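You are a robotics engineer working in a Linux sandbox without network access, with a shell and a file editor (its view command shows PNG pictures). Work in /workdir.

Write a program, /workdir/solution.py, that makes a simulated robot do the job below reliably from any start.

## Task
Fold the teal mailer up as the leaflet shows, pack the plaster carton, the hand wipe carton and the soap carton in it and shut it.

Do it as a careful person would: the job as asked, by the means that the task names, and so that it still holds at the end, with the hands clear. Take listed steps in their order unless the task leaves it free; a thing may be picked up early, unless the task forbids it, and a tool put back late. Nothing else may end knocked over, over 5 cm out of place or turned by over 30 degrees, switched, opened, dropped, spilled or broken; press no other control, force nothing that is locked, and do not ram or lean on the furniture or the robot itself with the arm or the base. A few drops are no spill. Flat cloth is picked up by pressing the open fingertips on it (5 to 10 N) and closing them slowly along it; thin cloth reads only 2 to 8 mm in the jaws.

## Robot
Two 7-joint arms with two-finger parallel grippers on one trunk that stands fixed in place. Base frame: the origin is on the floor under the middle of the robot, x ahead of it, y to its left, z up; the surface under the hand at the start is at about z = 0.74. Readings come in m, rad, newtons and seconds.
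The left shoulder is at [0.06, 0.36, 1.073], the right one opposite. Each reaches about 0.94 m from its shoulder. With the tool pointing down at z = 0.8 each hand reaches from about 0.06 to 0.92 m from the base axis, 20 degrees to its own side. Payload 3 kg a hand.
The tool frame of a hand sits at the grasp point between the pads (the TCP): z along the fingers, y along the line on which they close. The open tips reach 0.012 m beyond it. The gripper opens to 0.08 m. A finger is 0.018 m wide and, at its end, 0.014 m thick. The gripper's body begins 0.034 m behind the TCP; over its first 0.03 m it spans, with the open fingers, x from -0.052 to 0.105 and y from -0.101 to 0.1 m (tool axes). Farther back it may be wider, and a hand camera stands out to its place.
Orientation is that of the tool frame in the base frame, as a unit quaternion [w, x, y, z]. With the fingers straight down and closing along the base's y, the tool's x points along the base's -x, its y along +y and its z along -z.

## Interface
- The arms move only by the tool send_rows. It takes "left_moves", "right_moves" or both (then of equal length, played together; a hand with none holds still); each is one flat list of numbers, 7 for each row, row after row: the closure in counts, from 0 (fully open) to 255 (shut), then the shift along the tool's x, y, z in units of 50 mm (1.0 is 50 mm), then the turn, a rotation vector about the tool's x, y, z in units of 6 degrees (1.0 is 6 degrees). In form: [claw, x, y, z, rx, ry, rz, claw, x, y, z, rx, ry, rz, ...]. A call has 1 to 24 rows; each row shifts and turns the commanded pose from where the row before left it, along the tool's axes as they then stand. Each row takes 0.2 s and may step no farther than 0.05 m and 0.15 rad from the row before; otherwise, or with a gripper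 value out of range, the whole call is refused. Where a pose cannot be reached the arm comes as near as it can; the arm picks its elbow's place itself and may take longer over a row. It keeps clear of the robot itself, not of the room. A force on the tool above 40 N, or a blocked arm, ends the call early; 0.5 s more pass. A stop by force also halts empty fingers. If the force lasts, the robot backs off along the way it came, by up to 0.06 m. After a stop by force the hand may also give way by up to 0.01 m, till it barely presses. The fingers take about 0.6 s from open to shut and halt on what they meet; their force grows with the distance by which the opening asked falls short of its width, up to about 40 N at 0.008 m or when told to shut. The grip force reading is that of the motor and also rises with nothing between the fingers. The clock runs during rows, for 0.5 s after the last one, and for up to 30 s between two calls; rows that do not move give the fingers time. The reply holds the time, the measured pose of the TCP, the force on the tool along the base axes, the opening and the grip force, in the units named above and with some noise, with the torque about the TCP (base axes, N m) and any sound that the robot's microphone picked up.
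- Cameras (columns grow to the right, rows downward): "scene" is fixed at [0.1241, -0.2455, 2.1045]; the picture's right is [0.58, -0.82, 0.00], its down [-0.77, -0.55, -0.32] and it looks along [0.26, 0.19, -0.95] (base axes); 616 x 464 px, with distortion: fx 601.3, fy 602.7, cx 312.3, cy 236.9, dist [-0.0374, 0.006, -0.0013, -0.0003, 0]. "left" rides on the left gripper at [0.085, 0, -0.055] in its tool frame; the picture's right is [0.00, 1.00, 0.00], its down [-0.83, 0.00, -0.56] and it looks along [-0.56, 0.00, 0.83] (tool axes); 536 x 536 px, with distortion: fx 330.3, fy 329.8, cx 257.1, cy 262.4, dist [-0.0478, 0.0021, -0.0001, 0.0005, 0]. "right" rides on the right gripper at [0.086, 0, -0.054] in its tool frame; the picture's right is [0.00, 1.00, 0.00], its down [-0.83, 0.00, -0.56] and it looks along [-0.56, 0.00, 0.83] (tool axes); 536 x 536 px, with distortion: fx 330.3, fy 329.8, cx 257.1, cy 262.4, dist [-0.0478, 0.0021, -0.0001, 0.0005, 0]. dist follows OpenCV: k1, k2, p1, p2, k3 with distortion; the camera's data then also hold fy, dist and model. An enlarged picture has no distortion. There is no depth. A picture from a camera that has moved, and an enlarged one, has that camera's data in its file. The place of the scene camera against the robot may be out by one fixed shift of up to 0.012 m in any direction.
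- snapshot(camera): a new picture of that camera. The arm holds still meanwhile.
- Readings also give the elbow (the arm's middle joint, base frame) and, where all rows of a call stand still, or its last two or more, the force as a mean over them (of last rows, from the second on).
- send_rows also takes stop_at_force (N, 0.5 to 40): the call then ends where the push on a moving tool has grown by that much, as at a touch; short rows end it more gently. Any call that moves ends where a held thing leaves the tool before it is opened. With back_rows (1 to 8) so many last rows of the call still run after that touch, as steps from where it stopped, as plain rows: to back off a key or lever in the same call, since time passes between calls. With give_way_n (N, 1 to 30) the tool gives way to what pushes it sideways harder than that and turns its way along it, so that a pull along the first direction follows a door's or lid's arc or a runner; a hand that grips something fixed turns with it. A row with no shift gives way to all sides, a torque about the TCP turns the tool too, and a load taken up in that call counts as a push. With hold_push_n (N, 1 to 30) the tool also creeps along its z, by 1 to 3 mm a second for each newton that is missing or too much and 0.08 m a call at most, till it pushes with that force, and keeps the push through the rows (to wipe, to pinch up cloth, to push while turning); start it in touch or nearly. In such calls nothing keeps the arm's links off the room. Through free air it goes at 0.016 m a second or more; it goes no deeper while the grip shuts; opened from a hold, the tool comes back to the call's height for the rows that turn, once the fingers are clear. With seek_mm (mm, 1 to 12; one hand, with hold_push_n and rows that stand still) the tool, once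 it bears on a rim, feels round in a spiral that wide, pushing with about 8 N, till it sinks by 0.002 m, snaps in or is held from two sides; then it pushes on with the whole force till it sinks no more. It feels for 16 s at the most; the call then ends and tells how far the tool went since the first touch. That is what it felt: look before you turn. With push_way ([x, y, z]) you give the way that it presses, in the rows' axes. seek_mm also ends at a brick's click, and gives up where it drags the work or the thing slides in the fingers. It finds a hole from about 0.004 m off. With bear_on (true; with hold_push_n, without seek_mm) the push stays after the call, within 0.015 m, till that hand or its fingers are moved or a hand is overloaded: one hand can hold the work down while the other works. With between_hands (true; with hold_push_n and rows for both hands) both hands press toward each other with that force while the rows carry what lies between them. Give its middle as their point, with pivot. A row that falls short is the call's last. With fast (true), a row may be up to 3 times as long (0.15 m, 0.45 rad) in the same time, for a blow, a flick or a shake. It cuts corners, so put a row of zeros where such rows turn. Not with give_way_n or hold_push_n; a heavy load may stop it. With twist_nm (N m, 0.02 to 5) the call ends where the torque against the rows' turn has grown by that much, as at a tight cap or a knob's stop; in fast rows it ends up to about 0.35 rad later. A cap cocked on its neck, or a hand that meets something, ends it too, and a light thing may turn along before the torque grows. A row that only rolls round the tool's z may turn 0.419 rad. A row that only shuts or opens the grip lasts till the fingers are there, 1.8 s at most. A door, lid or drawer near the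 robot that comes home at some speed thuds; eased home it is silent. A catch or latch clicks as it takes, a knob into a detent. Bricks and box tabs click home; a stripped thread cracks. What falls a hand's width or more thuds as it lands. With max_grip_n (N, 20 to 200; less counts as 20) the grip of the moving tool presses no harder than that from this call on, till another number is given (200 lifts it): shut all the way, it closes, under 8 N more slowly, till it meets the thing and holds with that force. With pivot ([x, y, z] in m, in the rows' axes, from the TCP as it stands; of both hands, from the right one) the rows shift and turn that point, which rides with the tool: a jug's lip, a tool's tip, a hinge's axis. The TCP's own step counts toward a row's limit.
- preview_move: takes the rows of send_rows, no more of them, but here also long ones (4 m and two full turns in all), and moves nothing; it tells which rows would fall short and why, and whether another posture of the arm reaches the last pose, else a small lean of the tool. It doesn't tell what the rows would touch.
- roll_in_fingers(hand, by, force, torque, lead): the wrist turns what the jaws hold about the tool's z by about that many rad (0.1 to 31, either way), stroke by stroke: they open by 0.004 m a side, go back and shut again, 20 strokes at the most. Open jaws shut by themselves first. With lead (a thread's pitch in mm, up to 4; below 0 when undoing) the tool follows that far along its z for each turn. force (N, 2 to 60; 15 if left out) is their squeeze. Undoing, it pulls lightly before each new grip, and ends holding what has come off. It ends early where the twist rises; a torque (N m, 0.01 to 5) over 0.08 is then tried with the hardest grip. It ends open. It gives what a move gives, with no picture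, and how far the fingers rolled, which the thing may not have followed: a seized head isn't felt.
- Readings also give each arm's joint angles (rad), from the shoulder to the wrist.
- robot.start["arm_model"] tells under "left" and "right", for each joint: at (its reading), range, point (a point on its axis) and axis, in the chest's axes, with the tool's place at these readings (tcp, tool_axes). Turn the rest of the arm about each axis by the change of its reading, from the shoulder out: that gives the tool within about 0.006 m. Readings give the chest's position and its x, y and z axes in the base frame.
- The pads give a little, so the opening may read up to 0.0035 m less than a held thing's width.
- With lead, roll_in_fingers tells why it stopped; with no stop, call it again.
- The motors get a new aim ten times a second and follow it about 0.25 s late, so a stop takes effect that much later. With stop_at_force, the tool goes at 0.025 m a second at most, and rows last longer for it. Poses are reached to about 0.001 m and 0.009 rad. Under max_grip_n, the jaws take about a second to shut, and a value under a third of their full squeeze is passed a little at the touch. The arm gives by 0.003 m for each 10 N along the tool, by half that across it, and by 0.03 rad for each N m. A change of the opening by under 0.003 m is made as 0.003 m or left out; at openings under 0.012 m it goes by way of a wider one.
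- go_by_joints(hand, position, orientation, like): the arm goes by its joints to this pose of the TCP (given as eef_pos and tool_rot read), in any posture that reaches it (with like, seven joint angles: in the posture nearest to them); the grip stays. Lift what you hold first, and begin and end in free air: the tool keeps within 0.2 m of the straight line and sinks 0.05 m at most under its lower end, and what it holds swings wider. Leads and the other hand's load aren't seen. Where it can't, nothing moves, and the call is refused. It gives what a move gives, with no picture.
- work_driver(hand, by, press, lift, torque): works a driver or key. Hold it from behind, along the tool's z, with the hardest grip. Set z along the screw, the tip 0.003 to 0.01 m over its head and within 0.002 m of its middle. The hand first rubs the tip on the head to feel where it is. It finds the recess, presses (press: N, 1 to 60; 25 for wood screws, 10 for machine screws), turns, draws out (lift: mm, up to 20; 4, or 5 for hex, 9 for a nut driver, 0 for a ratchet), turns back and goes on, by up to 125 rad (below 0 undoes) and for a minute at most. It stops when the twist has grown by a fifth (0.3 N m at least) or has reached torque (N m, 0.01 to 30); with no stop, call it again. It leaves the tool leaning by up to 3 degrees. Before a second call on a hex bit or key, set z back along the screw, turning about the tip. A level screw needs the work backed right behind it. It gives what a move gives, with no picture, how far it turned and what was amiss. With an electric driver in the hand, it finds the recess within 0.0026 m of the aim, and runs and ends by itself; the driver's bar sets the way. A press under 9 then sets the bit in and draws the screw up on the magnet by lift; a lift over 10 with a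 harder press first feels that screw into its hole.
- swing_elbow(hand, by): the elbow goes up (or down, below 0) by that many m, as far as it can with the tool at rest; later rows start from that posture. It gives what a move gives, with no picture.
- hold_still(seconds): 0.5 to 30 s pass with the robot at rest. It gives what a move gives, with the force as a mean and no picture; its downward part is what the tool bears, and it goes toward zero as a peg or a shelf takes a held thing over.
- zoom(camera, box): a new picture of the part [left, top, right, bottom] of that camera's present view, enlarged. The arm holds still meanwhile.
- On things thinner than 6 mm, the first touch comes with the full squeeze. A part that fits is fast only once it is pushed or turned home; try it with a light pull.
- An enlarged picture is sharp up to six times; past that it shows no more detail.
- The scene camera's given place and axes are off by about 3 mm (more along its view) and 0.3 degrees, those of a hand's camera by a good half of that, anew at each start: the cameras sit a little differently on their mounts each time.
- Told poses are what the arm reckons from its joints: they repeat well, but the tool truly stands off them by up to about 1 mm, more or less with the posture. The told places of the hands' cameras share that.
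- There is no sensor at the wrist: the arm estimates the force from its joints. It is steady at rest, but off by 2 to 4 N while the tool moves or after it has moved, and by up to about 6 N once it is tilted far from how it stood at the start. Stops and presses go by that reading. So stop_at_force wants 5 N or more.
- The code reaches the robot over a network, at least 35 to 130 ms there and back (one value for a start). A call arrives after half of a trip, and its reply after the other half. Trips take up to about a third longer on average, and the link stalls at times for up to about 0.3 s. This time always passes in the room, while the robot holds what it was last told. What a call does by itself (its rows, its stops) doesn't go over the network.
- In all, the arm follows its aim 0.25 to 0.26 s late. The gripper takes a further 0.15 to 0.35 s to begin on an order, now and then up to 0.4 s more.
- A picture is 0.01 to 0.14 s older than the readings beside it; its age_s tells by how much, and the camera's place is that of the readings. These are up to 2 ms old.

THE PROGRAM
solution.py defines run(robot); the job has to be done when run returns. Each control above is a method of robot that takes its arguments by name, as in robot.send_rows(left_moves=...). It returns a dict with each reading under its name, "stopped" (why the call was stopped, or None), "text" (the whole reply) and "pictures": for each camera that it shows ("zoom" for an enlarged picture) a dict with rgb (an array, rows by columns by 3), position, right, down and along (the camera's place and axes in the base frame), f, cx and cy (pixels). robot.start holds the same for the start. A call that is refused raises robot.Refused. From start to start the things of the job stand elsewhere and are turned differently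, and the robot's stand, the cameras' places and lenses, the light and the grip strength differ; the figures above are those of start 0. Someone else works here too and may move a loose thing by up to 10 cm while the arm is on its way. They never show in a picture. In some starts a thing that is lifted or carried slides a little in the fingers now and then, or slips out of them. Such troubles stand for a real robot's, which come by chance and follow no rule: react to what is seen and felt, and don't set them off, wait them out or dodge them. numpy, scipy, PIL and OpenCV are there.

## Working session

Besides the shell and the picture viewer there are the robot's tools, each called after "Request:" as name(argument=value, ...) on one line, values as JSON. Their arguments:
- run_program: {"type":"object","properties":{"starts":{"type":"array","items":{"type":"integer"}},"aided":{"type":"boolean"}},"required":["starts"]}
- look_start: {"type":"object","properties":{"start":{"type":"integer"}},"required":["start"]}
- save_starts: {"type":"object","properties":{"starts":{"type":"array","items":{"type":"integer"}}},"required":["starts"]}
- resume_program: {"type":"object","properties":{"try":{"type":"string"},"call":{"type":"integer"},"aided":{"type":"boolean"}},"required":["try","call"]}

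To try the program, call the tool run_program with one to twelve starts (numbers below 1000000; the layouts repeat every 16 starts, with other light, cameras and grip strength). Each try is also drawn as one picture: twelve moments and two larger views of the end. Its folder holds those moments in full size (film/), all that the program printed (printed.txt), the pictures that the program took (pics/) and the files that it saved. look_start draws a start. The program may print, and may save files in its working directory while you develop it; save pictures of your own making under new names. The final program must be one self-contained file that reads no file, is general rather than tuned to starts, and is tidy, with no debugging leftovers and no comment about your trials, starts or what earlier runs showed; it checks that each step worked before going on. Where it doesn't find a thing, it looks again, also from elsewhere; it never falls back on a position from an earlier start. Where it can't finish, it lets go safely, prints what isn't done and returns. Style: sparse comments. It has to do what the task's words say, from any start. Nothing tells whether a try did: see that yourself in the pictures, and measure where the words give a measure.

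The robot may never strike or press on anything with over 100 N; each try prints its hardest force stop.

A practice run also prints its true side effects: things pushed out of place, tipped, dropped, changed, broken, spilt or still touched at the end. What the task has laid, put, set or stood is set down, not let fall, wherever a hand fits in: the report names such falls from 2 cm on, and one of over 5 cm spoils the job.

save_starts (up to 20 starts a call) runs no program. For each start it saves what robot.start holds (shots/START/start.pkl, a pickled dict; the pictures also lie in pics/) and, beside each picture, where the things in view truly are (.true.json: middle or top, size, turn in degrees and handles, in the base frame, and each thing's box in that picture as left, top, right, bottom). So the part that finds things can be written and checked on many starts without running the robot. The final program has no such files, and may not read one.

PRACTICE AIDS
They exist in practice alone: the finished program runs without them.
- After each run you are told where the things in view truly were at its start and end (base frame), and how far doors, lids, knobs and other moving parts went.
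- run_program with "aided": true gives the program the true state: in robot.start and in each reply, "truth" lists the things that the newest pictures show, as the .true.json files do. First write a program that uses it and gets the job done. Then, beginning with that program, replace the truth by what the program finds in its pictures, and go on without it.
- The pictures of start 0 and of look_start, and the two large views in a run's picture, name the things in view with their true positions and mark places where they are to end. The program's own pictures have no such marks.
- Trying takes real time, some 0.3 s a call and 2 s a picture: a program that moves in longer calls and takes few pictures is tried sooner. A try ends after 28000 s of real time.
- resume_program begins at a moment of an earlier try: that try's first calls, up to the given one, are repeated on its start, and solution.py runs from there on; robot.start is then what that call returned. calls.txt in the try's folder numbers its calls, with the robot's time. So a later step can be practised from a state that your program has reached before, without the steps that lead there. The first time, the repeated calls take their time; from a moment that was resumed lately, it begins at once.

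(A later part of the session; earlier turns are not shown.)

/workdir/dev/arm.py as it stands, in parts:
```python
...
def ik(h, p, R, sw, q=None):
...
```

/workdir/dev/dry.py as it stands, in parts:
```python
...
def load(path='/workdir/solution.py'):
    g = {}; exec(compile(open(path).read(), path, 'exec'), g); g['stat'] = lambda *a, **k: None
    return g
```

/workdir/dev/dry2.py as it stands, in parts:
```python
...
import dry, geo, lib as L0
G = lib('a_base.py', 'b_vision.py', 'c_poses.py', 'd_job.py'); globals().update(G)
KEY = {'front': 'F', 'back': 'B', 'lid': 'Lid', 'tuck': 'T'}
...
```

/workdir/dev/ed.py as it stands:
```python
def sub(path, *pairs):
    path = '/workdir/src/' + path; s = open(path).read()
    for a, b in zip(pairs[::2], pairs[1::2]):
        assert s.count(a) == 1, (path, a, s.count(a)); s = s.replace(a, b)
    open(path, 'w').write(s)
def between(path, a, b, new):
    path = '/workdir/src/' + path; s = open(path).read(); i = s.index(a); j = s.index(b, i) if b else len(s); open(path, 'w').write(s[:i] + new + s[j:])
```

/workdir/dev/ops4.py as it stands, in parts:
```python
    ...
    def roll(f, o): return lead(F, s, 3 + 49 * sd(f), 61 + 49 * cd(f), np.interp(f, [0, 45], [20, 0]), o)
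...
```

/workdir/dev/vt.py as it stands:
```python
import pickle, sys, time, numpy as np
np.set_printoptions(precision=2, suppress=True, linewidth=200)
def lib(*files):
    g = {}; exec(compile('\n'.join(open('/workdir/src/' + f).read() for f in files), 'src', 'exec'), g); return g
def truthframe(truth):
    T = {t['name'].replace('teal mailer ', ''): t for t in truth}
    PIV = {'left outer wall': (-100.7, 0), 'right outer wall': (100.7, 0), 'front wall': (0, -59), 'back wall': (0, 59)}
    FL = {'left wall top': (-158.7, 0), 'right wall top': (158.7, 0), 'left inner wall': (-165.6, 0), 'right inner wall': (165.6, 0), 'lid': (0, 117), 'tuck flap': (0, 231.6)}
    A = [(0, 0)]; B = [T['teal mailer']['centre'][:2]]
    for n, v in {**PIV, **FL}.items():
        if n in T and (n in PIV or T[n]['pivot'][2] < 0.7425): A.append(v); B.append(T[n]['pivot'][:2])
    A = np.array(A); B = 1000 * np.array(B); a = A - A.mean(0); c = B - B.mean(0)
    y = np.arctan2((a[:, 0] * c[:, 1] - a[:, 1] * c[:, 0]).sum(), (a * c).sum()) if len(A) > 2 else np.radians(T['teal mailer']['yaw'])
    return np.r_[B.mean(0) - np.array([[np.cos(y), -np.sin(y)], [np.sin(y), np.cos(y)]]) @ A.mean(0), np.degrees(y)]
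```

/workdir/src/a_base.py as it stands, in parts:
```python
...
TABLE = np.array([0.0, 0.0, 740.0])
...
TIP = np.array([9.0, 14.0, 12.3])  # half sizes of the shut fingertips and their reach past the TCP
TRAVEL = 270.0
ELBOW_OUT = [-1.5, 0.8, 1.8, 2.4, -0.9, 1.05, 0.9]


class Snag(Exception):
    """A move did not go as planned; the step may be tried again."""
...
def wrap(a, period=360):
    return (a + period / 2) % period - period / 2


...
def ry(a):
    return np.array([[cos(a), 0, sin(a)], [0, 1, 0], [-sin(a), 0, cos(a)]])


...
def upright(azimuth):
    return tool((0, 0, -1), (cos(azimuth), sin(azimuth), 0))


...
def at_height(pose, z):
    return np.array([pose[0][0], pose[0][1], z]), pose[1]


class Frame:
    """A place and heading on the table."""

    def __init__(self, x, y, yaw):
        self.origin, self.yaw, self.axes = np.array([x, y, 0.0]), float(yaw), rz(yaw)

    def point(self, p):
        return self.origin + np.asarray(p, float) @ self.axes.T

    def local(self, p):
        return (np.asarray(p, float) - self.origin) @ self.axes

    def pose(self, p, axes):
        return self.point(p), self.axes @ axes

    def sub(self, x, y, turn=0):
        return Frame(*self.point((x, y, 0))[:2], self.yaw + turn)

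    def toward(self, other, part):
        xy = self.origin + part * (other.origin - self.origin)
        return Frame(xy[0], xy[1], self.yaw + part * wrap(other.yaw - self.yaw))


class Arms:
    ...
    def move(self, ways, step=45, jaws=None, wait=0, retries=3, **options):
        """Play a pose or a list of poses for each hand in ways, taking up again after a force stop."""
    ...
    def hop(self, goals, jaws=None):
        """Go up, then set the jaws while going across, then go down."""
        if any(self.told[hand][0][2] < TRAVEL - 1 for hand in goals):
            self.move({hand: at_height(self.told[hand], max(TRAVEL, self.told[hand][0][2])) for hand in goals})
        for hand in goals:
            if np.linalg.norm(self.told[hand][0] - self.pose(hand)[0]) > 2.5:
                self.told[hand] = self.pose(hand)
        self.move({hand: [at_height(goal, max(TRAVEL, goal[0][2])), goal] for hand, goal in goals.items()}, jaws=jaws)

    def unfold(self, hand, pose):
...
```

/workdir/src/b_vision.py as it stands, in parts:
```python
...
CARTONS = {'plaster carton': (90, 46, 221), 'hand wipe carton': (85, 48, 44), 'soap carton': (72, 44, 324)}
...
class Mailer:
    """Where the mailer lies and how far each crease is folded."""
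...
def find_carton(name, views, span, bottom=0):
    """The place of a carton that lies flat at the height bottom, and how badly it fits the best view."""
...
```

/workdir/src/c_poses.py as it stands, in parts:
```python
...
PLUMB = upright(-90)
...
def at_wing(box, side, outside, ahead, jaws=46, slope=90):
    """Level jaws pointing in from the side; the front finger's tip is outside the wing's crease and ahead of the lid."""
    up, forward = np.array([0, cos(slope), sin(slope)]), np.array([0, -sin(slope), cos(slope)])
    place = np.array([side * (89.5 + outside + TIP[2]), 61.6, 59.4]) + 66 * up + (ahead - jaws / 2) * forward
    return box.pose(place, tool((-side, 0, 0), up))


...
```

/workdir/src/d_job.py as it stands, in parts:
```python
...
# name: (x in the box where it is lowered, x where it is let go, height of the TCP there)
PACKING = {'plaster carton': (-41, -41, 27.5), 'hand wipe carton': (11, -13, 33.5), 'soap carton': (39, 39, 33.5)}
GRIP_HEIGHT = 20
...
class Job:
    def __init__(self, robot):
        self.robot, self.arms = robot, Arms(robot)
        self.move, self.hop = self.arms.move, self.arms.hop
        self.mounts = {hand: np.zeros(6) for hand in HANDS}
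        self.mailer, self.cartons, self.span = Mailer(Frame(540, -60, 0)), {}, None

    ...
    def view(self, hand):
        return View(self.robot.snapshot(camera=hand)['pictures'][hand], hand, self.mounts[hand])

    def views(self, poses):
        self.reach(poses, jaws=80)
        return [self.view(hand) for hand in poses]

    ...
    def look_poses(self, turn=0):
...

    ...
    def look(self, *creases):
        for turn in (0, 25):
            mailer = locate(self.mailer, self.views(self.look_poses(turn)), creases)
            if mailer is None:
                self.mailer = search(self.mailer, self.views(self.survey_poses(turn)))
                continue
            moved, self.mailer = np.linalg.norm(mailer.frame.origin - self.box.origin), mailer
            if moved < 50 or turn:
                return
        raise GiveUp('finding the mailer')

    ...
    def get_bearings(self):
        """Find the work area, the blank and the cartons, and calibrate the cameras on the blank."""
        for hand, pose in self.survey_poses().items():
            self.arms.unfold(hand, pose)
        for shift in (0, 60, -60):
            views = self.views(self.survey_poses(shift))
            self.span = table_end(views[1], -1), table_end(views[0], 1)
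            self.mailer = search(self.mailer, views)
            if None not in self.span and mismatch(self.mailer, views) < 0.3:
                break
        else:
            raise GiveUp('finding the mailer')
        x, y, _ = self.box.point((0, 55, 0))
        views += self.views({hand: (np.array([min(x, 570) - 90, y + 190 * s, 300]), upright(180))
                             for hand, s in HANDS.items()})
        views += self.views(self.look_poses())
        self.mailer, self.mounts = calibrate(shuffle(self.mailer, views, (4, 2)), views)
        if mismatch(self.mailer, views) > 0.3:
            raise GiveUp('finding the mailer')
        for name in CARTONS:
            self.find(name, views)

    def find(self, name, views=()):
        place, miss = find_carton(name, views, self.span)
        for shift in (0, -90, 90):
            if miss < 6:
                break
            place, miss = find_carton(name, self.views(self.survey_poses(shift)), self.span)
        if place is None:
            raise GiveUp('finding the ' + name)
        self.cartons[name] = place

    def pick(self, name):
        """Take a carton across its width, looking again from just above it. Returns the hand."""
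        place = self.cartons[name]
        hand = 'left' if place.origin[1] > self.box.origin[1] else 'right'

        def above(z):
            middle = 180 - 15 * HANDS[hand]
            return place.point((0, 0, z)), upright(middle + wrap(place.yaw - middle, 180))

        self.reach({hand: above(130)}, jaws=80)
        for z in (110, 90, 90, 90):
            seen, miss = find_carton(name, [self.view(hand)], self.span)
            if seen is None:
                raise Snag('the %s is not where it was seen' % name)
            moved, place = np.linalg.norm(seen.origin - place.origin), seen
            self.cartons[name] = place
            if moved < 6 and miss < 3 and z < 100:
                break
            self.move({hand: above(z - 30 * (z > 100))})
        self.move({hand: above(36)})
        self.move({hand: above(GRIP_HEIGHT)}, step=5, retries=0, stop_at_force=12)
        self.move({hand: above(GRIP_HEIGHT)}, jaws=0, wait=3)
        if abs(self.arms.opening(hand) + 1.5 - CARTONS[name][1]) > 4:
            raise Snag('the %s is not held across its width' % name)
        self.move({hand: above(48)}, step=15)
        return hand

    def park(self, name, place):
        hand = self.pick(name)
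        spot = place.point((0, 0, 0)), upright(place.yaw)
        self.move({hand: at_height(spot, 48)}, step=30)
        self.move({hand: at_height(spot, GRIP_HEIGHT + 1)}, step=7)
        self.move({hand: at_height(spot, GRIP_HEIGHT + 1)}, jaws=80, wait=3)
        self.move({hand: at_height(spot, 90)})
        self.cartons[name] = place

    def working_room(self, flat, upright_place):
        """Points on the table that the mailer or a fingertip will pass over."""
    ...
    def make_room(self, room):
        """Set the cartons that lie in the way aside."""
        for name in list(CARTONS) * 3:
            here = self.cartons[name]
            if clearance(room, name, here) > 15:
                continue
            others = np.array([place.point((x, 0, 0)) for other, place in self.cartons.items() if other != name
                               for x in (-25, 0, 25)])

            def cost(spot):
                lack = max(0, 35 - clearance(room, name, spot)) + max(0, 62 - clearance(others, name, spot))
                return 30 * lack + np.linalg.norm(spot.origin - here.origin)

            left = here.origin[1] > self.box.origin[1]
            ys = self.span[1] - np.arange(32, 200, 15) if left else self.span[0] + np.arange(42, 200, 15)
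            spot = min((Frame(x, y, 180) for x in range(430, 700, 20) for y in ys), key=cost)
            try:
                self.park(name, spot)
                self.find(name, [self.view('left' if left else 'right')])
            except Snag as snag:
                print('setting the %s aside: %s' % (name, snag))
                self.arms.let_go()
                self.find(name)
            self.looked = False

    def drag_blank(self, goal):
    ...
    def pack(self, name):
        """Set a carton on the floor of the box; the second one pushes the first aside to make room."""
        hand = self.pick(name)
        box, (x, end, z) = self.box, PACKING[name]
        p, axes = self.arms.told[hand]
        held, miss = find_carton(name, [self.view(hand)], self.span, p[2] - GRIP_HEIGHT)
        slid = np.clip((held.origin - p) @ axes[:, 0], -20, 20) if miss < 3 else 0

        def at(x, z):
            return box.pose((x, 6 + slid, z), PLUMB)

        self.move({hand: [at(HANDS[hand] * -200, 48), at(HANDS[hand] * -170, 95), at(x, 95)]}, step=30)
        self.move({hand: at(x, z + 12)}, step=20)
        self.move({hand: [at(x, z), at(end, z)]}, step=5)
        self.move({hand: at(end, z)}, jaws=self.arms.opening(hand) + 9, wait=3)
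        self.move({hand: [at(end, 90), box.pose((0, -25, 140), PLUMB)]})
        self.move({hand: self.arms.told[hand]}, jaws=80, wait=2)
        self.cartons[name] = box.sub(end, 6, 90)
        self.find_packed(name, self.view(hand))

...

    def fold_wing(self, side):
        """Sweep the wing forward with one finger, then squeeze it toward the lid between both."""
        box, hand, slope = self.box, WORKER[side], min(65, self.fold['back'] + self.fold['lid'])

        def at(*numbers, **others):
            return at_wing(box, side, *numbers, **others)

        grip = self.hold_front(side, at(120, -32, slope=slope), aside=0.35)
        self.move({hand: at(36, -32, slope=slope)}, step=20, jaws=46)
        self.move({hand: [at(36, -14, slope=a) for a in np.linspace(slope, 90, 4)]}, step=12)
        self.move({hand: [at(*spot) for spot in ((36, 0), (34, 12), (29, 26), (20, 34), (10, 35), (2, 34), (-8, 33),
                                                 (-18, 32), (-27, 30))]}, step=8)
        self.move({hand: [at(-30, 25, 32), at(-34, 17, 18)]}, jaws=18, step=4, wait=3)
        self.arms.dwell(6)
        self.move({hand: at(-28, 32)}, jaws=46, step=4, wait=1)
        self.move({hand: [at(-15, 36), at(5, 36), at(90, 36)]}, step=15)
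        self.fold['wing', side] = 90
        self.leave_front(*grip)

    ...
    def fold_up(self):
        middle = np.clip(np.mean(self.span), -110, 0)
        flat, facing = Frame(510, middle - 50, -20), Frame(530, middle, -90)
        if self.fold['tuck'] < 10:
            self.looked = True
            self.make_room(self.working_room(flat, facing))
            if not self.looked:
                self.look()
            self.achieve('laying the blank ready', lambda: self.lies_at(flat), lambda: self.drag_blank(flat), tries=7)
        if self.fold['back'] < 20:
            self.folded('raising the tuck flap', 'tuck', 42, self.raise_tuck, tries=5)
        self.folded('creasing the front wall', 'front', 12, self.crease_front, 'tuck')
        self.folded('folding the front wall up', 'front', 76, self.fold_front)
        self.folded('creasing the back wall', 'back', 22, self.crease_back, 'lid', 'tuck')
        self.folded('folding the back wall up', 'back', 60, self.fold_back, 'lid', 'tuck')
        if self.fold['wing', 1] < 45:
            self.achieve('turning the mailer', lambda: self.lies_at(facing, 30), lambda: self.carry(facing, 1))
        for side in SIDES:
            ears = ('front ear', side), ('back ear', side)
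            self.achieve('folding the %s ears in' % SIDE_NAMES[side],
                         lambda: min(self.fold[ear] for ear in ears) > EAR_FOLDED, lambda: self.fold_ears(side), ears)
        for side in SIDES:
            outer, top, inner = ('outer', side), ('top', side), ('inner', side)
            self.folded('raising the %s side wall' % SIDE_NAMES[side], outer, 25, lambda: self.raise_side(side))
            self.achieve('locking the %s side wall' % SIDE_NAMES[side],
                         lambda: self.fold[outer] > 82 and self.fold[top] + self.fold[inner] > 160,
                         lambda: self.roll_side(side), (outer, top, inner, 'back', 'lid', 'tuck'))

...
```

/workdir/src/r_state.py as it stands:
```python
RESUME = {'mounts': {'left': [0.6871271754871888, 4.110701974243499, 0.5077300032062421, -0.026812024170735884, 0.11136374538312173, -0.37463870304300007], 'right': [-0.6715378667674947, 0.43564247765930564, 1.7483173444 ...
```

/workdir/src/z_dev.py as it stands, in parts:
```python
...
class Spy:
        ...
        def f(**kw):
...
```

```bash
cd /workdir && grep -n "def op_wing" -A28 dev/ops*.py | cut -c1-220 | head -80; cat dev/arm.py | head -60; grep -n "fold_wing\|hold_front" runs/074_start13/moves.txt | head -8 | cut -c1-330
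```

```text
dev/ops4.py:62:def op_wing(b, F, s, e):
dev/ops4.py-63-    h = side_hand(s)[0]
dev/ops4.py-64-    def at(X, N, o=46): return wingpose(F, s, e, X, N, o)
dev/ops4.py-65-    hop(b, h, at(90, -30), z=200, claw=jaw(46)); b.go(**{h: at(36, -30)}, step=0.02); b.snap('scene'); sw(b)
dev/ops4.py-66-    for way in (((36, -14), (36, 0), (34, 12), (29, 24)), ((20, 31), (10, 33), (2, 33)), ((-8, 33), (-18, 32), (-27, 30))):
dev/ops4.py-67-        b.go(**{h: [at(*w) for w in way]}, step=0.008); stat(b, F, way[-1], [h])
dev/ops4.py-68-    b.go(**{h: [at(-30, 26, 34), at(-33, 21, 22)]}, claw=jaw(22), step=0.004, wait=3); b.last = b.r.hold_still(seconds=4); stat(b, F, 'crack', [h])
dev/ops4.py-69-    b.go(**{h: at(-28, 32)}, claw=jaw(46), step=0.004, wait=1); b.go(**{h: [at(-15, 36), at(5, 36), at(70, 36)]}, step=0.015); stat(b, F, 'off', [h])
dev/ops4.py-70-def grab_front(b, F, s, a=87.4):
dev/ops4.py-71-    H = side_hand(s)[1]
dev/ops4.py-72-    hop(b, H, held(F, s, a, r=110), z=200, claw=jaw(40)); b.go(**{H: held(F, s, a)}, step=0.02)
dev/ops4.py-73-    b.go(**{H: held(F, s, a)}, claw=255, wait=3); b.go(**{H: held(F, s, a, dz=-2)}, step=0.002)
dev/ops4.py-74-def drop_front(b, F, s, a=87.4):
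dev/ops4.py-75-    H = side_hand(s)[1]
dev/ops4.py-76-    b.go(**{H: held(F, s, a)}, claw=jaw(40), wait=3); b.go(**{H: held(F, s, a, r=120)})
dev/ops4.py-77-def pack(b, h, name, F, x, z):
dev/ops4.py-78-    b.snap('scene'); t = b.truth(b.shot)[name]; az = yaw_of(F) - 90; a = (t['yaw'] - az + 90) % 180 - 90 + az; to = F.p(x, 6, 0)
dev/ops4.py-79-    def at(p, z, a): return np.array([p[0], p[1], 0.74 + z / 1000]), tool((0, 0, -1), (cd(a), sd(a), 0))
dev/ops4.py-80-    hop(b, h, at(t['centre'], 70, a), z=150, claw=0); b.go(**{h: at(t['centre'], 16, a)}, step=0.025)
dev/ops4.py-81-    b.go(**{h: at(t['centre'], 16, a)}, claw=255, wait=3); o = b.last[h + '_opening'] * 1000
dev/ops4.py-82-    b.go(**{h: [at(t['centre'], 110, a), at(F.p(x, -20, 0), 110, az), at(to, 90, az), at(to, z + 12, az)]}); b.go(**{h: at(to, z, az)}, step=0.006)
dev/ops4.py-83-    b.go(**{h: at(to, z, az)}, claw=jaw(o + 12), wait=3); b.go(**{h: [at(to, 90, az), at(F.p(x * 4, -40, 0), 150, az)]}); stat(b, F, name, [h])
dev/ops4.py-84-def wingpose(F, s, e, X, N, o, S=66):
dev/ops4.py-85-    u = np.array([0, cd(e), sd(e)]); n = np.array([0, -sd(e), cd(e)])
dev/ops4.py-86-    p = np.array([s * (89.5 + X + 12.3), 61.6, 59.4]) + S * u + (N - o / 2) * n
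dev/ops4.py-87-    return F.p(*p), F.R @ tool((-s, 0, 0), u)
dev/ops4.py:88:def op_wing(b, F, s):
dev/ops4.py-89-    h = side_hand(s)[0]
dev/ops4.py-90-    def at(X, N, o=46, e=90): return wingpose(F, s, e, X, N, o)
dev/ops4.py-91-    hop(b, h, at(90, -32, e=62), z=200, claw=jaw(46)); b.go(**{h: at(36, -32, e=62)}, step=0.02); b.snap('scene')
dev/ops4.py-92-    b.go(**{h: [at(36, -14, e=e) for e in (62, 70, 80, 90)]}, step=0.012)
dev/ops4.py-93-    for way in (((36, 0), (34, 12), (29, 26)), ((20, 34), (10, 35), (2, 34)), ((-8, 33), (-18, 32), (-27, 30))):
dev/ops4.py-94-        b.go(**{h: [at(*w) for w in way]}, step=0.008); stat(b, F, way[-1], [h])
dev/ops4.py-95-    b.go(**{h: [at(-30, 25, 32), at(-34, 18, 19)]}, claw=jaw(19), step=0.004, wait=3); b.last = b.r.hold_still(seconds=4); stat(b, F, 'crack', [h])
dev/ops4.py-96-    b.go(**{h: at(-28, 32)}, claw=jaw(46), step=0.004, wait=1); b.go(**{h: [at(-15, 36), at(5, 36), at(70, 36)]}, step=0.015); stat(b, F, 'off', [h])
dev/ops4.py-97-def turn_box(b, F, s, goal, a=87.4):
dev/ops4.py-98-    H = side_hand(s)[1]; c = F.o[:2]; y0 = yaw_of(F); n = 16
dev/ops4.py-99-    Gs = [Frame(c + (goal.o[:2] - c) * k / n, y0 + (yaw_of(goal) - y0) * k / n) for k in range(1, n + 1)]
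dev/ops4.py-100-    b.go(**{H: [held(G, s, a, dz=2) for G in Gs] + [held(goal, s, a)]}); return goal
dev/ops4.py-101-def vblock(F, e, S, lam, o=70, out=False, x=0):
dev/ops4.py-102-    """Front finger's tip on the lid's outer face at S from its hinge; the rear finger is o behind."""
dev/ops4.py-103-    z = np.array([0, -sd(lam), -cd(lam)]); c = np.array([0, -cd(lam), sd(lam)])
dev/ops4.py-104-    A = np.array([x, 61.6 + S * cd(e) + 1.5 * sd(e), 59.4 + S * sd(e) - 1.5 * cd(e)])
dev/ops4.py-105-    return F.p(*(A - (o / 2 + 14 * out) * c - 12.3 * z)), F.R @ rz(3) @ tool(z, (-1, 0, 0))
dev/ops4.py-106-def backed(F, e, o=70):
dev/ops4.py-107-    lam = 197 - e - 2 * (e < 145); return vblock(F, e, (o * cd(lam) - 2.5 + 1.5 * sd(e)) / -cd(e), lam, o)
dev/ops4.py-108-def ontuck(F, e, T, w, off=0):
dev/ops4.py-109-    d = e + T; n = np.array([0, sd(d), -cd(d)]); R = rz(-4) @ ry(-2) @ rx(24) @ BASE
dev/ops4.py-110-    return corner(F, np.array([0, 61.6 + 114.6 * cd(e) + w * cd(d), 59.4 + 114.6 * sd(e) + w * sd(d)]) + (1.5 + off) * n, R, -n)
dev/ops4.py-111-def op_close(b, F):
dev/ops4.py-112-    hop(b, 'right', F.at(0, -200, 220), z=220, claw=255); hop(b, 'left', vblock(F, 62, 105, 55, out=True), claw=jaw(70)); b.snap('scene'); sw(b)
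dev/ops4.py-113-    for way in (((70, 105), (80, 105), (90, 104), (100, 102)), ((108, 98), (116, 92), (124, 82))):
dev/ops4.py-114-        b.go(left=[vblock(F, e, S, 55, out=True) for e, S in way], step=0.012); stat(b, F, way[-1], ['left'])
dev/ops4.py-115-    b.go(left=[vblock(F, 132, 59, 55), backed(F, 140)], step=0.008); stat(b, F, 140, ['left'])
dev/ops4.py-116-    b.go(right=[ontuck(F, 140, 30, 34, 50), ontuck(F, 140, 30, 34, 5)]); b.snap('scene')
import pickle, numpy as np
from scipy.spatial.transform import Rotation as Rot
from dry import fk
M = pickle.load(open('/workdir/shots/13/start.pkl', 'rb'))['arm_model']
M['right']['range'][6] = [-2.07694, 3.64774]
SG = {'left': 1, 'right': -1}
def swivel(h, P):
    S, E, W = P[0], P[3], P[4]; n = (W - S) / np.linalg.norm(W - S); up = np.array([0, 0, 1.]) - n * n[2]; up /= np.linalg.norm(up)
    return np.arctan2((E - S) @ np.cross(up, n) * SG[h], (E - S) @ up)
def ik(h, p, R, sw, q=None):
    q = np.array([-0.9, 0.6, 1.5, 2.2, -0.5, 1.0, 0.0]) if q is None else q.copy()
    def err(q):
        x, Q, P, A = fk(M[h], q); return np.r_[p - x, Rot.from_matrix(R @ Q.T).as_rotvec() * 0.3, (np.radians(sw) - swivel(h, P)) * 0.2], x, P, A
    for i in range(60):
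        e, x, P, A = err(q)
        if np.linalg.norm(e) < 2e-4: break
        js = [(e[6] - err(q + 1e-4 * np.eye(7)[k])[0][6]) / 1e-4 for k in range(7)]
        J = np.vstack([np.cross(A, x - P).T, A.T * 0.3, js]); d = J.T @ np.linalg.solve(J @ J.T + 2e-4 * np.eye(7), e); q = q + d * min(1, 0.4 / abs(d).max())
    lo, hi = np.array(M[h]['range']).T; q[6] = (q[6] - (lo[6] + hi[6]) / 2 + np.pi) % (2 * np.pi) - np.pi + (lo[6] + hi[6]) / 2
    return q, np.linalg.norm(e), np.minimum(q - lo, hi - q)
def caps(h, q):
    x, Q, P, A = fk(M[h], q); E, W = P[3], P[4]; f = A[4] * np.sign(A[4] @ (W - E)); n = -SG[h] * A[5]; z = Q[:, 2]
    return {'upper': (P[0], P[2], .065), 'elbow': (E - .06 * A[3], E + .06 * A[3], .06), 'fore': (W - .38 * f, W - .22 * f, .06), 'brk': (W - .18 * f + .065 * n, W + .085 * n, .04), 'w6': (W - .01 * n, W + .085 * n, .048), 'w7': (x - .26 * z, x - .12 * z, .048)}
def segd(a, b, c, d):
    t = np.linspace(0, 1, 12)[:, None]; return np.linalg.norm((a + t * (b - a))[:, None] - (c + t * (d - c))[None], axis=2).min()
def gap(ql, qr):
    return min((round(1000 * (segd(a[0], a[1], b[0], b[1]) - a[2] - b[2])), m, n) for m, a in caps('left', ql).items() for n, b in caps('right', qr).items())
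20:209 t369 hold_front:989 l[-264  -31  118] e1.5 F[0 1 1] o0 r[ 50 -63 112] e0.5 F[ 0  0 -1] o36  M[0 0] 0 t0
21:210 t370 hold_front:991 l[-264  -30  118] e1.3 F[1 1 1] o0 r[ 49 -61  41] e0.7 F[ 0  1 -1] o36  M[0 0] 0 t0
22:211 t372 hold_front:992 l[-264  -30  118] e1.4 F[1 1 1] o0 r[ 50 -60  42] e0.5 F[ 0  0 -1] o3  M[0 0] 0 t0
23:212 t373 hold_front:993 l[-264  -30  118] e1.3 F[1 1 1] o0 r[ 50 -59  42] e2.1 F[0 0 3] o3 F=90 M[0 0] 0 t0
33:224 t395 hold_front:989 l[-246   -5  105] e1.5 F[1 1 2] o0 r[ 50 -64 111] e1.5 F[ 1 -1 -1] o36  M[0 0] 0 t0
34:225 t396 hold_front:991 l[-246   -5  104] e1.0 F[1 1 1] o0 r[ 50 -61  41] e0.6 F[ 0  0 -2] o36  M[0 0] 0 t0
35:226 t398 hold_front:992 l[-246   -5  104] e0.9 F[1 1 1] o0 r[ 50 -61  40] e1.0 F[ 0  0 -2] o2  M[ 0 -1] 0 t1
36:227 t399 hold_front:993 l[-246   -5  104] e1.0 F[1 1 1] o0 r[ 50 -60  41] e1.4 F[-2  0  3] o2  M[ 0 -1] 0 t0
```

```bash
cd /workdir && cat > dev/wk.py <<'E'
import sys; sys.path.insert(0, '/workdir/dev')
from vt import *
from arm import ik
globals().update(lib('a_base.py', 'b_vision.py', 'c_poses.py'))
for yc in (-110,0):
  box=Frame(525,yc,-90)
  for side,h in ((1,'right'),(-1,'left')):
    for name,pose in [('120 z%d tilt%d'%(z,t), (lambda P:(np.array([*P[0][:2],z]), box.axes@ry(-side*t)@box.axes.T@P[1]))(at_wing(box,side,120,-32,slope=65))) for z,t in ((96,0),(180,0),(270,0),(270,30),(270,60),(180,30))]+[('in',at_wing(box,side,-34,17,18))]:
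        o=''
        for sw in (0,25,50,70):
            q,e,mg=ik(h,(pose[0]+TABLE)/1000,pose[1],sw); o+=' | sw%d e%.0f m%.2f(j%d)'%(sw,e*1000,mg.min(),mg.argmin()+1)
        print(yc,h,name,pose[1][:,2].round(1),o)
E
python3 dev/wk.py
```

```text
-110 right 120 z96 tilt0 [-0.  1.  0.]  | sw0 e0 m0.77(j2) | sw25 e0 m0.69(j2) | sw50 e0 m0.47(j2) | sw70 e0 m0.22(j2)
-110 right 120 z180 tilt0 [-0.  1.  0.]  | sw0 e0 m0.96(j2) | sw25 e0 m0.86(j2) | sw50 e0 m0.60(j2) | sw70 e0 m0.33(j2)
-110 right 120 z270 tilt0 [-0.  1.  0.]  | sw0 e0 m1.14(j2) | sw25 e0 m1.01(j2) | sw50 e0 m0.72(j2) | sw70 e0 m0.42(j2)
-110 right 120 z270 tilt30 [-0.   0.9 -0.5]  | sw0 e0 m1.19(j4) | sw25 e0 m1.15(j4) | sw50 e0 m0.81(j2) | sw70 e0 m0.49(j2)
-110 right 120 z270 tilt60 [-0.   0.5 -0.9]  | sw0 e0 m1.13(j4) | sw25 e0 m1.10(j4) | sw50 e0 m0.86(j2) | sw70 e0 m0.55(j2)
-110 right 120 z180 tilt30 [-0.   0.9 -0.5]  | sw0 e0 m1.19(j2) | sw25 e0 m1.05(j2) | sw50 e0 m0.73(j2) | sw70 e0 m0.41(j2)
-110 right in [-0.  1.  0.]  | sw0 e0 m0.96(j4) | sw25 e0 m0.93(j2) | sw50 e0 m0.64(j2) | sw70 e0 m0.35(j2)
-110 left 120 z96 tilt0 [ 0. -1.  0.]  | sw0 e0 m0.83(j2) | sw25 e0 m0.74(j2) | sw50 e0 m0.51(j2) | sw70 e0 m0.25(j2)
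-110 left 120 z180 tilt0 [ 0. -1.  0.]  | sw0 e0 m1.02(j2) | sw25 e0 m0.91(j2) | sw50 e0 m0.64(j2) | sw70 e0 m0.36(j2)
-110 left 120 z270 tilt0 [ 0. -1.  0.]  | sw0 e0 m0.91(j7) | sw25 e0 m0.88(j7) | sw50 e0 m0.75(j2) | sw70 e0 m0.44(j2)
-110 left 120 z270 tilt30 [ 0.  -0.9 -0.5]  | sw0 e0 m0.64(j7) | sw25 e0 m0.49(j7) | sw50 e0 m0.14(j7) | sw70 e0 m-0.25(j7)
-110 left 120 z270 tilt60 [ 0.  -0.5 -0.9]  | sw0 e0 m0.18(j7) | sw25 e0 m-0.16(j7) | sw50 e0 m-0.03(j7) | sw70 e0 m0.18(j7)
-110 left 120 z180 tilt30 [ 0.  -0.9 -0.5]  | sw0 e0 m0.80(j7) | sw25 e0 m0.66(j7) | sw50 e0 m0.31(j7) | sw70 e0 m-0.12(j7)
-110 left in [ 0. -1.  0.]  | sw0 e0 m0.94(j5) | sw25 e0 m0.87(j2) | sw50 e0 m0.61(j2) | sw70 e0 m0.34(j2)
0 right 120 z96 tilt0 [-0.  1.  0.]  | sw0 e0 m0.82(j2) | sw25 e0 m0.73(j2) | sw50 e0 m0.50(j2) | sw70 e0 m0.25(j2)
0 right 120 z180 tilt0 [-0.  1.  0.]  | sw0 e0 m1.02(j2) | sw25 e0 m0.90(j2) | sw50 e0 m0.63(j2) | sw70 e0 m0.35(j2)
0 right 120 z270 tilt0 [-0.  1.  0.]  | sw0 e0 m1.16(j4) | sw25 e0 m1.06(j2) | sw50 e0 m0.74(j2) | sw70 e0 m0.44(j2)
0 right 120 z270 tilt30 [-0.   0.9 -0.5]  | sw0 e0 m1.12(j4) | sw25 e0 m1.08(j4) | sw50 e0 m0.82(j2) | sw70 e0 m0.49(j2)
0 right 120 z270 tilt60 [-0.   0.5 -0.9]  | sw0 e0 m1.11(j4) | sw25 e0 m1.08(j4) | sw50 e0 m0.86(j2) | sw70 e0 m0.54(j2)
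0 right 120 z180 tilt30 [-0.   0.9 -0.5]  | sw0 e0 m1.13(j4) | sw25 e0 m1.08(j2) | sw50 e0 m0.74(j2) | sw70 e0 m0.42(j2)
0 right in [-0.  1.  0.]  | sw0 e0 m0.99(j4) | sw25 e0 m0.92(j2) | sw50 e0 m0.64(j2) | sw70 e0 m0.35(j2)
0 left 120 z96 tilt0 [ 0. -1.  0.]  | sw0 e0 m0.82(j2) | sw25 e0 m0.73(j2) | sw50 e0 m0.50(j2) | sw70 e0 m0.25(j2)
0 left 120 z180 tilt0 [ 0. -1.  0.]  | sw0 e0 m1.01(j2) | sw25 e0 m0.90(j2) | sw50 e0 m0.63(j2) | sw70 e0 m0.35(j2)
0 left 120 z270 tilt0 [ 0. -1.  0.]  | sw0 e0 m0.91(j7) | sw25 e0 m0.84(j7) | sw50 e0 m0.69(j7) | sw70 e0 m0.44(j2)
0 left 120 z270 tilt30 [ 0.  -0.9 -0.5]  | sw0 e0 m0.70(j7) | sw25 e0 m0.53(j7) | sw50 e0 m0.21(j7) | sw70 e0 m-0.11(j7)
0 left 120 z270 tilt60 [ 0.  -0.5 -0.9]  | sw0 e0 m0.33(j7) | sw25 e0 m0.01(j7) | sw50 e0 m-0.20(j7) | sw70 e0 m0.01(j7)
0 left 120 z180 tilt30 [ 0.  -0.9 -0.5]  | sw0 e0 m0.85(j7) | sw25 e0 m0.68(j7) | sw50 e0 m0.35(j7) | sw70 e0 m-0.01(j7)
0 left in [ 0. -1.  0.]  | sw0 e0 m0.99(j4) | sw25 e0 m0.92(j2) | sw50 e0 m0.64(j2) | sw70 e0 m0.35(j2)
```

```bash
cd /workdir && python3 - <<'E'
import pickle, numpy as np
np.set_printoptions(precision=2, suppress=True)
for k in (0,13):
    S=pickle.load(open('shots/%d/start.pkl'%k,'rb')); M=S['arm_model']
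    print([x for x in S.keys() if 'joint' in x])
    for h in M:
        if isinstance(M[h],dict): print(h, M[h]['range'][6], M[h]['axis'][6], np.array(M[h]['tool_axes'])[2], M[h]['at'][6], S[h+'_joint angles'] if h+'_joint angles' in S else None)
E
```

```text
['left_joint angles', 'right_joint angles']
left [-3.64774, 2.07694] [-0.0016, 0.0011, 1.0] [ 0. -0. -1.] 0.69202 [0.552, -0.253, 0.168, 2.321, 0.047, 1.068, 0.691]
right [-3.64774, 2.07694] [-0.0005, -0.0003, -1.0] [-0. -0. -1.] -0.10856 [-0.117, -0.452, 0.016, 2.653, 0.009, 0.941, -0.108]
['left_joint angles', 'right_joint angles']
left [-3.64774, 2.07694] [-0.0002, 0.0002, 1.0] [ 0. -0. -1.] 0.62657 [0.538, -0.028, 0.091, 2.22, 0.003, 0.948, 0.627]
right [-3.64774, 2.07694] [-0.0003, -0.0001, -1.0] [-0. -0. -1.] -0.08919 [-0.103, -0.305, 0.019, 2.639, 0.007, 0.806, -0.089]
```

```bash
cd /workdir && python3 - <<'E'
import sys; sys.path.insert(0,'dev')
from ed import *
sub('a_base.py', """        self.move({hand: [at_height(goal, max(TRAVEL, goal[0][2])), goal] for hand, goal in goals.items()}, jaws=jaws)
""", """        tops = {hand: at_height(goal, max(TRAVEL, goal[0][2])) for hand, goal in goals.items()}
        self.move({hand: [halfway(hand, self.told[hand], top), top, goals[hand]] for hand, top in tops.items()}, jaws=jaws)
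""", """class Frame:
""", """def halfway(hand, start, end):
    \"\"\"The pose between two others, the way round that the wrist can roll.\"\"\"
    a, b = (wrap(np.degrees(np.arctan2(axes[1, 0] + axes[0, 1], axes[0, 0] - axes[1, 1])) - WRIST_MIDDLE[hand])
            for _, axes in (start, end))
    half = Rotation.from_rotvec(Rotation.from_matrix(start[1].T @ end[1]).as_rotvec() / 2).as_matrix()
    return (start[0] + end[0]) / 2, upright(WRIST_MIDDLE[hand] + (a + b) / 2) if abs(a - b) > 140 else start[1] @ half


class Frame:
""", "TRAVEL = 270.0\n", "TRAVEL = 270.0\nWRIST_MIDDLE = {'left': 95, 'right': 162}  # the camera's azimuth in the middle of the wrist's range\n")
sub('d_job.py', "'hand wipe carton': (11, -13, 33.5), 'soap carton': (39, 39, 33.5)}", "'hand wipe carton': (13, -11, 35), 'soap carton': (40, 40, 35)}",
"self.mailer, self.cartons, self.span = Mailer(Frame(540, -60, 0)), {}, None", "self.mailer, self.cartons, self.span, self.last_look = Mailer(Frame(540, -60, 0)), {}, None, []",
"""            mailer = locate(self.mailer, self.views(self.look_poses(turn)), creases)
""", """            self.last_look = self.views(self.look_poses(turn))
            mailer = locate(self.mailer, self.last_look, creases)
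""",
"""        for name in CARTONS:
            self.find(name, views)
""", """        self.cartons = {name: self.find(name, views) for name in CARTONS}
""",
"""        self.cartons[name] = place

    def pick(""", """        return place

    def pick(""",
"""        place = self.cartons[name]
        hand = 'left'""", """        place = self.cartons.pop(name, None) or self.find(name)
        hand = 'left'""",
"""        for z in (110, 90, 90, 90):
            seen, miss = find_carton(name, [self.view(hand)], self.span)
            if seen is None:
                raise Snag('the %s is not where it was seen' % name)
            moved, place = np.linalg.norm(seen.origin - place.origin), seen
            self.cartons[name] = place
            if moved < 6 and miss < 3 and z < 100:
                break
            self.move({hand: above(z - 30 * (z > 100))})
""", """        for look in range(5):
            seen, miss = find_carton(name, [self.view(hand)], self.span)
            if seen is None or look == 4:
                raise Snag('the %s is not where it was seen' % name)
            moved, place = np.linalg.norm(seen.origin - place.origin), seen
            if moved < 6 and miss < 3 and look:
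                break
            self.move({hand: above(85)})
""",
"""        self.move({hand: at_height(spot, 90)})
        self.cartons[name] = place
""", """        self.move({hand: at_height(spot, 90)})
        self.cartons[name] = self.find(name, [self.view(hand)])
""",
"""                self.park(name, spot)
                self.find(name, [self.view('left' if left else 'right')])
""", """                self.park(name, spot)
""",
"""                self.find(name)
            self.looked = False
""", """                self.cartons[name] = self.find(name)
""",
"""            self.looked = True
            self.make_room(self.working_room(flat, facing))
            if not self.looked:
                self.look()
""", """            self.make_room(self.working_room(flat, facing))
            self.look()
""")
between('d_job.py', "        self.move({hand: [at(end, 90), box.pose((0, -25, 140), PLUMB)]})", "    def fold_wing", """        self.move({hand: at(end, 90)})

    def packed(self, name):
        place, _ = find_carton(name, self.last_look, self.span, 3)
        return place is not None and np.all(np.abs(self.box.local(place.origin)[:2]) < (75, 35))

""")
E
python3 dev/res.py 074_start13 243; sed -i "s/'span': \[-384.0/'span': [-482.0/" src/r_state.py; cat src/r_state.py | cut -c1-700; src/mk.sh a_base.py b_vision.py c_poses.py d_job.py r_state.py z_dev.py; python3 -c "import solution"
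```

```text
[242, 243] [524.3333333333334, -31.0, -89.71635984424218]
RESUME = {'mounts': {'left': [0.6871271754871888, 4.110701974243499, 0.5077300032062421, -0.026812024170735884, 0.11136374538312173, -0.37463870304300007], 'right': [-0.6715378667674947, 0.43564247765930564, 1.7483173444949733, -0.0636648541314964, 0.1457854836690201, -0.21546080721985642]}, 'span': [-482.0, 324.0], 'cartons': {'plaster carton': [443.2965568242457, -411.84819672895867, 54.63180494825016], 'hand wipe carton': [553.9327270536828, -382.41956396269165, 146.3561267048802], 'soap carton': [590.5606329941129, 293.07080721365753, 0.19919631462540877]}, 'prior': [524.3333333333334, -31.0, -89.71635984424218, {'front': 88.0, 'back': 88.0, 'lid': -23.3, 'tuck': 48.9, ('front ear', 1): 
```

Request:
resume_program(try="074_start13", call=243, aided=true)

```text
start 13: the program ran to its end; ended at 649 s after 118 calls; force stops 0; side effects: none; picture: runs/075_start13/film.png
truly, at the start (base frame, m): teal mailer middle [0.502, -0.188, 0.741], turned -4.0 degrees; plaster carton middle [0.44, -0.409, 0.748], turned 51.0 degrees; teal mailer inside top [0.502, -0.184, 0.743], turned -4.0 degrees; hand wipe carton middle [0.551, -0.38, 0.748], turned -34.0 degrees; soap carton middle [0.475, 0.255, 0.748], turned -96.0 degrees; teal mailer front wall middle [0.496, -0.276, 0.741], turned to 0.0 degrees (shut 90.0, open 0.0); teal mailer tuck flap middle [0.519, 0.068, 0.741], turned to -0.0 degrees (shut 90.0, open 0.0); teal mailer left front ear middle [0.373, -0.267, 0.741], turned to -0.0 degrees (shut 90.0, open 0.0); teal mailer lid middle [0.513, -0.014, 0.741], turned to -0.0 degrees (shut 90.0, open 0.0); teal mailer left lid wing middle [0.403, -0.006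, 0.741], turned to 0.0 degrees (shut 90.0, open 0.0); teal mailer right front ear middle [0.619, -0.283, 0.741], turned to -0.0 degrees (shut 90.0, open 0.0); teal mailer back wall middle [0.508, -0.1, 0.741], turned to -0.0 degrees (shut 90.0, open 0.0); teal mailer right lid wing middle [0.624, -0.02, 0.741], turned to 0.0 degrees (shut 90.0, open 0.0); teal mailer left back ear middle [0.384, -0.094, 0.741], turned to 0.0 degrees (shut 90.0, open 0.0); teal mailer left outer wall middle [0.372, -0.18, 0.741], turned to -0.0 degrees (shut 90.0, open 0.0); teal mailer left wall top middle [0.34, -0.178, 0.741], turned to -0.0 degrees (shut 90.0, open 0.0)
truly, at the end (base frame, m): teal mailer middle [0.532, -0.075, 0.741], turned -89.0 degrees; plaster carton middle [0.535, -0.016, 0.751], turned 1.0 degrees; teal mailer inside top [0.536, -0.075, 0.743], turned -89.0 degrees; hand wipe carton middle [0.545, -0.063, 0.751], turned 1.0 degrees; soap carton middle [0.537, -0.115, 0.751], turned 1.0 degrees; teal mailer tuck flap middle [0.583, -0.075, 0.932], turned to 48.7 degrees (shut 90.0, open 0.0); teal mailer right lid wing middle [0.576, -0.163, 0.86], turned to 92.0 degrees (shut 90.0, open 0.0); teal mailer left lid wing middle [0.591, 0.036, 0.858], turned to 10.5 degrees (shut 90.0, open 0.0); teal mailer lid middle [0.596, -0.074, 0.857], turned to -4.9 degrees (shut 90.0, open 0.0); teal mailer right wall top middle [0.533, -0.173, 0.8], turned to 87.7 degrees (shut 90.0, open 0.0); teal mailer left wall top middle [0.531, 0.023, 0.8], turned to 89.2 degrees (shut 90.0, open 0.0); teal mailer right inner wall middle [0.533, -0.169, 0.771], turned to 91.5 degrees (shut 90.0, open 0.0); teal mailer right outer wall middle [0.533, -0.176, 0.771], turned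 to 89.5 degrees (shut 90.0, open 0.0); teal mailer right front ear middle [0.5, -0.173, 0.769], turned to 89.5 degrees (shut 90.0, open 0.0); teal mailer left outer wall middle [0.531, 0.026, 0.771], turned to 89.5 degrees (shut 90.0, open 0.0); teal mailer right back ear middle [0.566, -0.172, 0.769], turned to 89.5 degrees (shut 90.0, open 0.0)
truly, parts that move: teal mailer front wall turns from 90 (shut) to 0 (open) degrees: 0 at the start, 0 to 90.4 on the way, 90.2 at the end; teal mailer tuck flap turns from 90 (shut) to 0 (open) degrees: -0 at the start, -0 to 57 on the way, 48.7 at the end; teal mailer left front ear turns from 90 (shut) to 0 (open) degrees: -0 at the start, -0 to 90 on the way, 89.5 at the end; teal mailer lid turns from 90 (shut) to 0 (open) degrees: -0 at the start, -23.7 to -0 on the way, -4.9 at the end; teal mailer left lid wing turns from 90 (shut) to 0 (open) degrees: 0 at the start, 0 to 10.5 on the way, 10.5 at the end; teal mailer right front ear turns from 90 (shut) to 0 (open) degrees: -0 at the start, -0 to 90.6 on the way, 89.5 at the end; teal mailer back wall turns from 90 (shut) to 0 (open) degrees: -0 at the start, -0 to 91.3 on the way, 90 at the end; teal mailer right lid wing turns from 90 (shut) to 0 (open) degrees: 0 at the start, 0 to 155.6 on the way, 92 at the end
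folding the left wing in: the left hand fell short
folding the left wing in: the left hand fell short
folding the left wing in: the left hand fell short
GAVE UP GiveUp('folding the left wing in')
```

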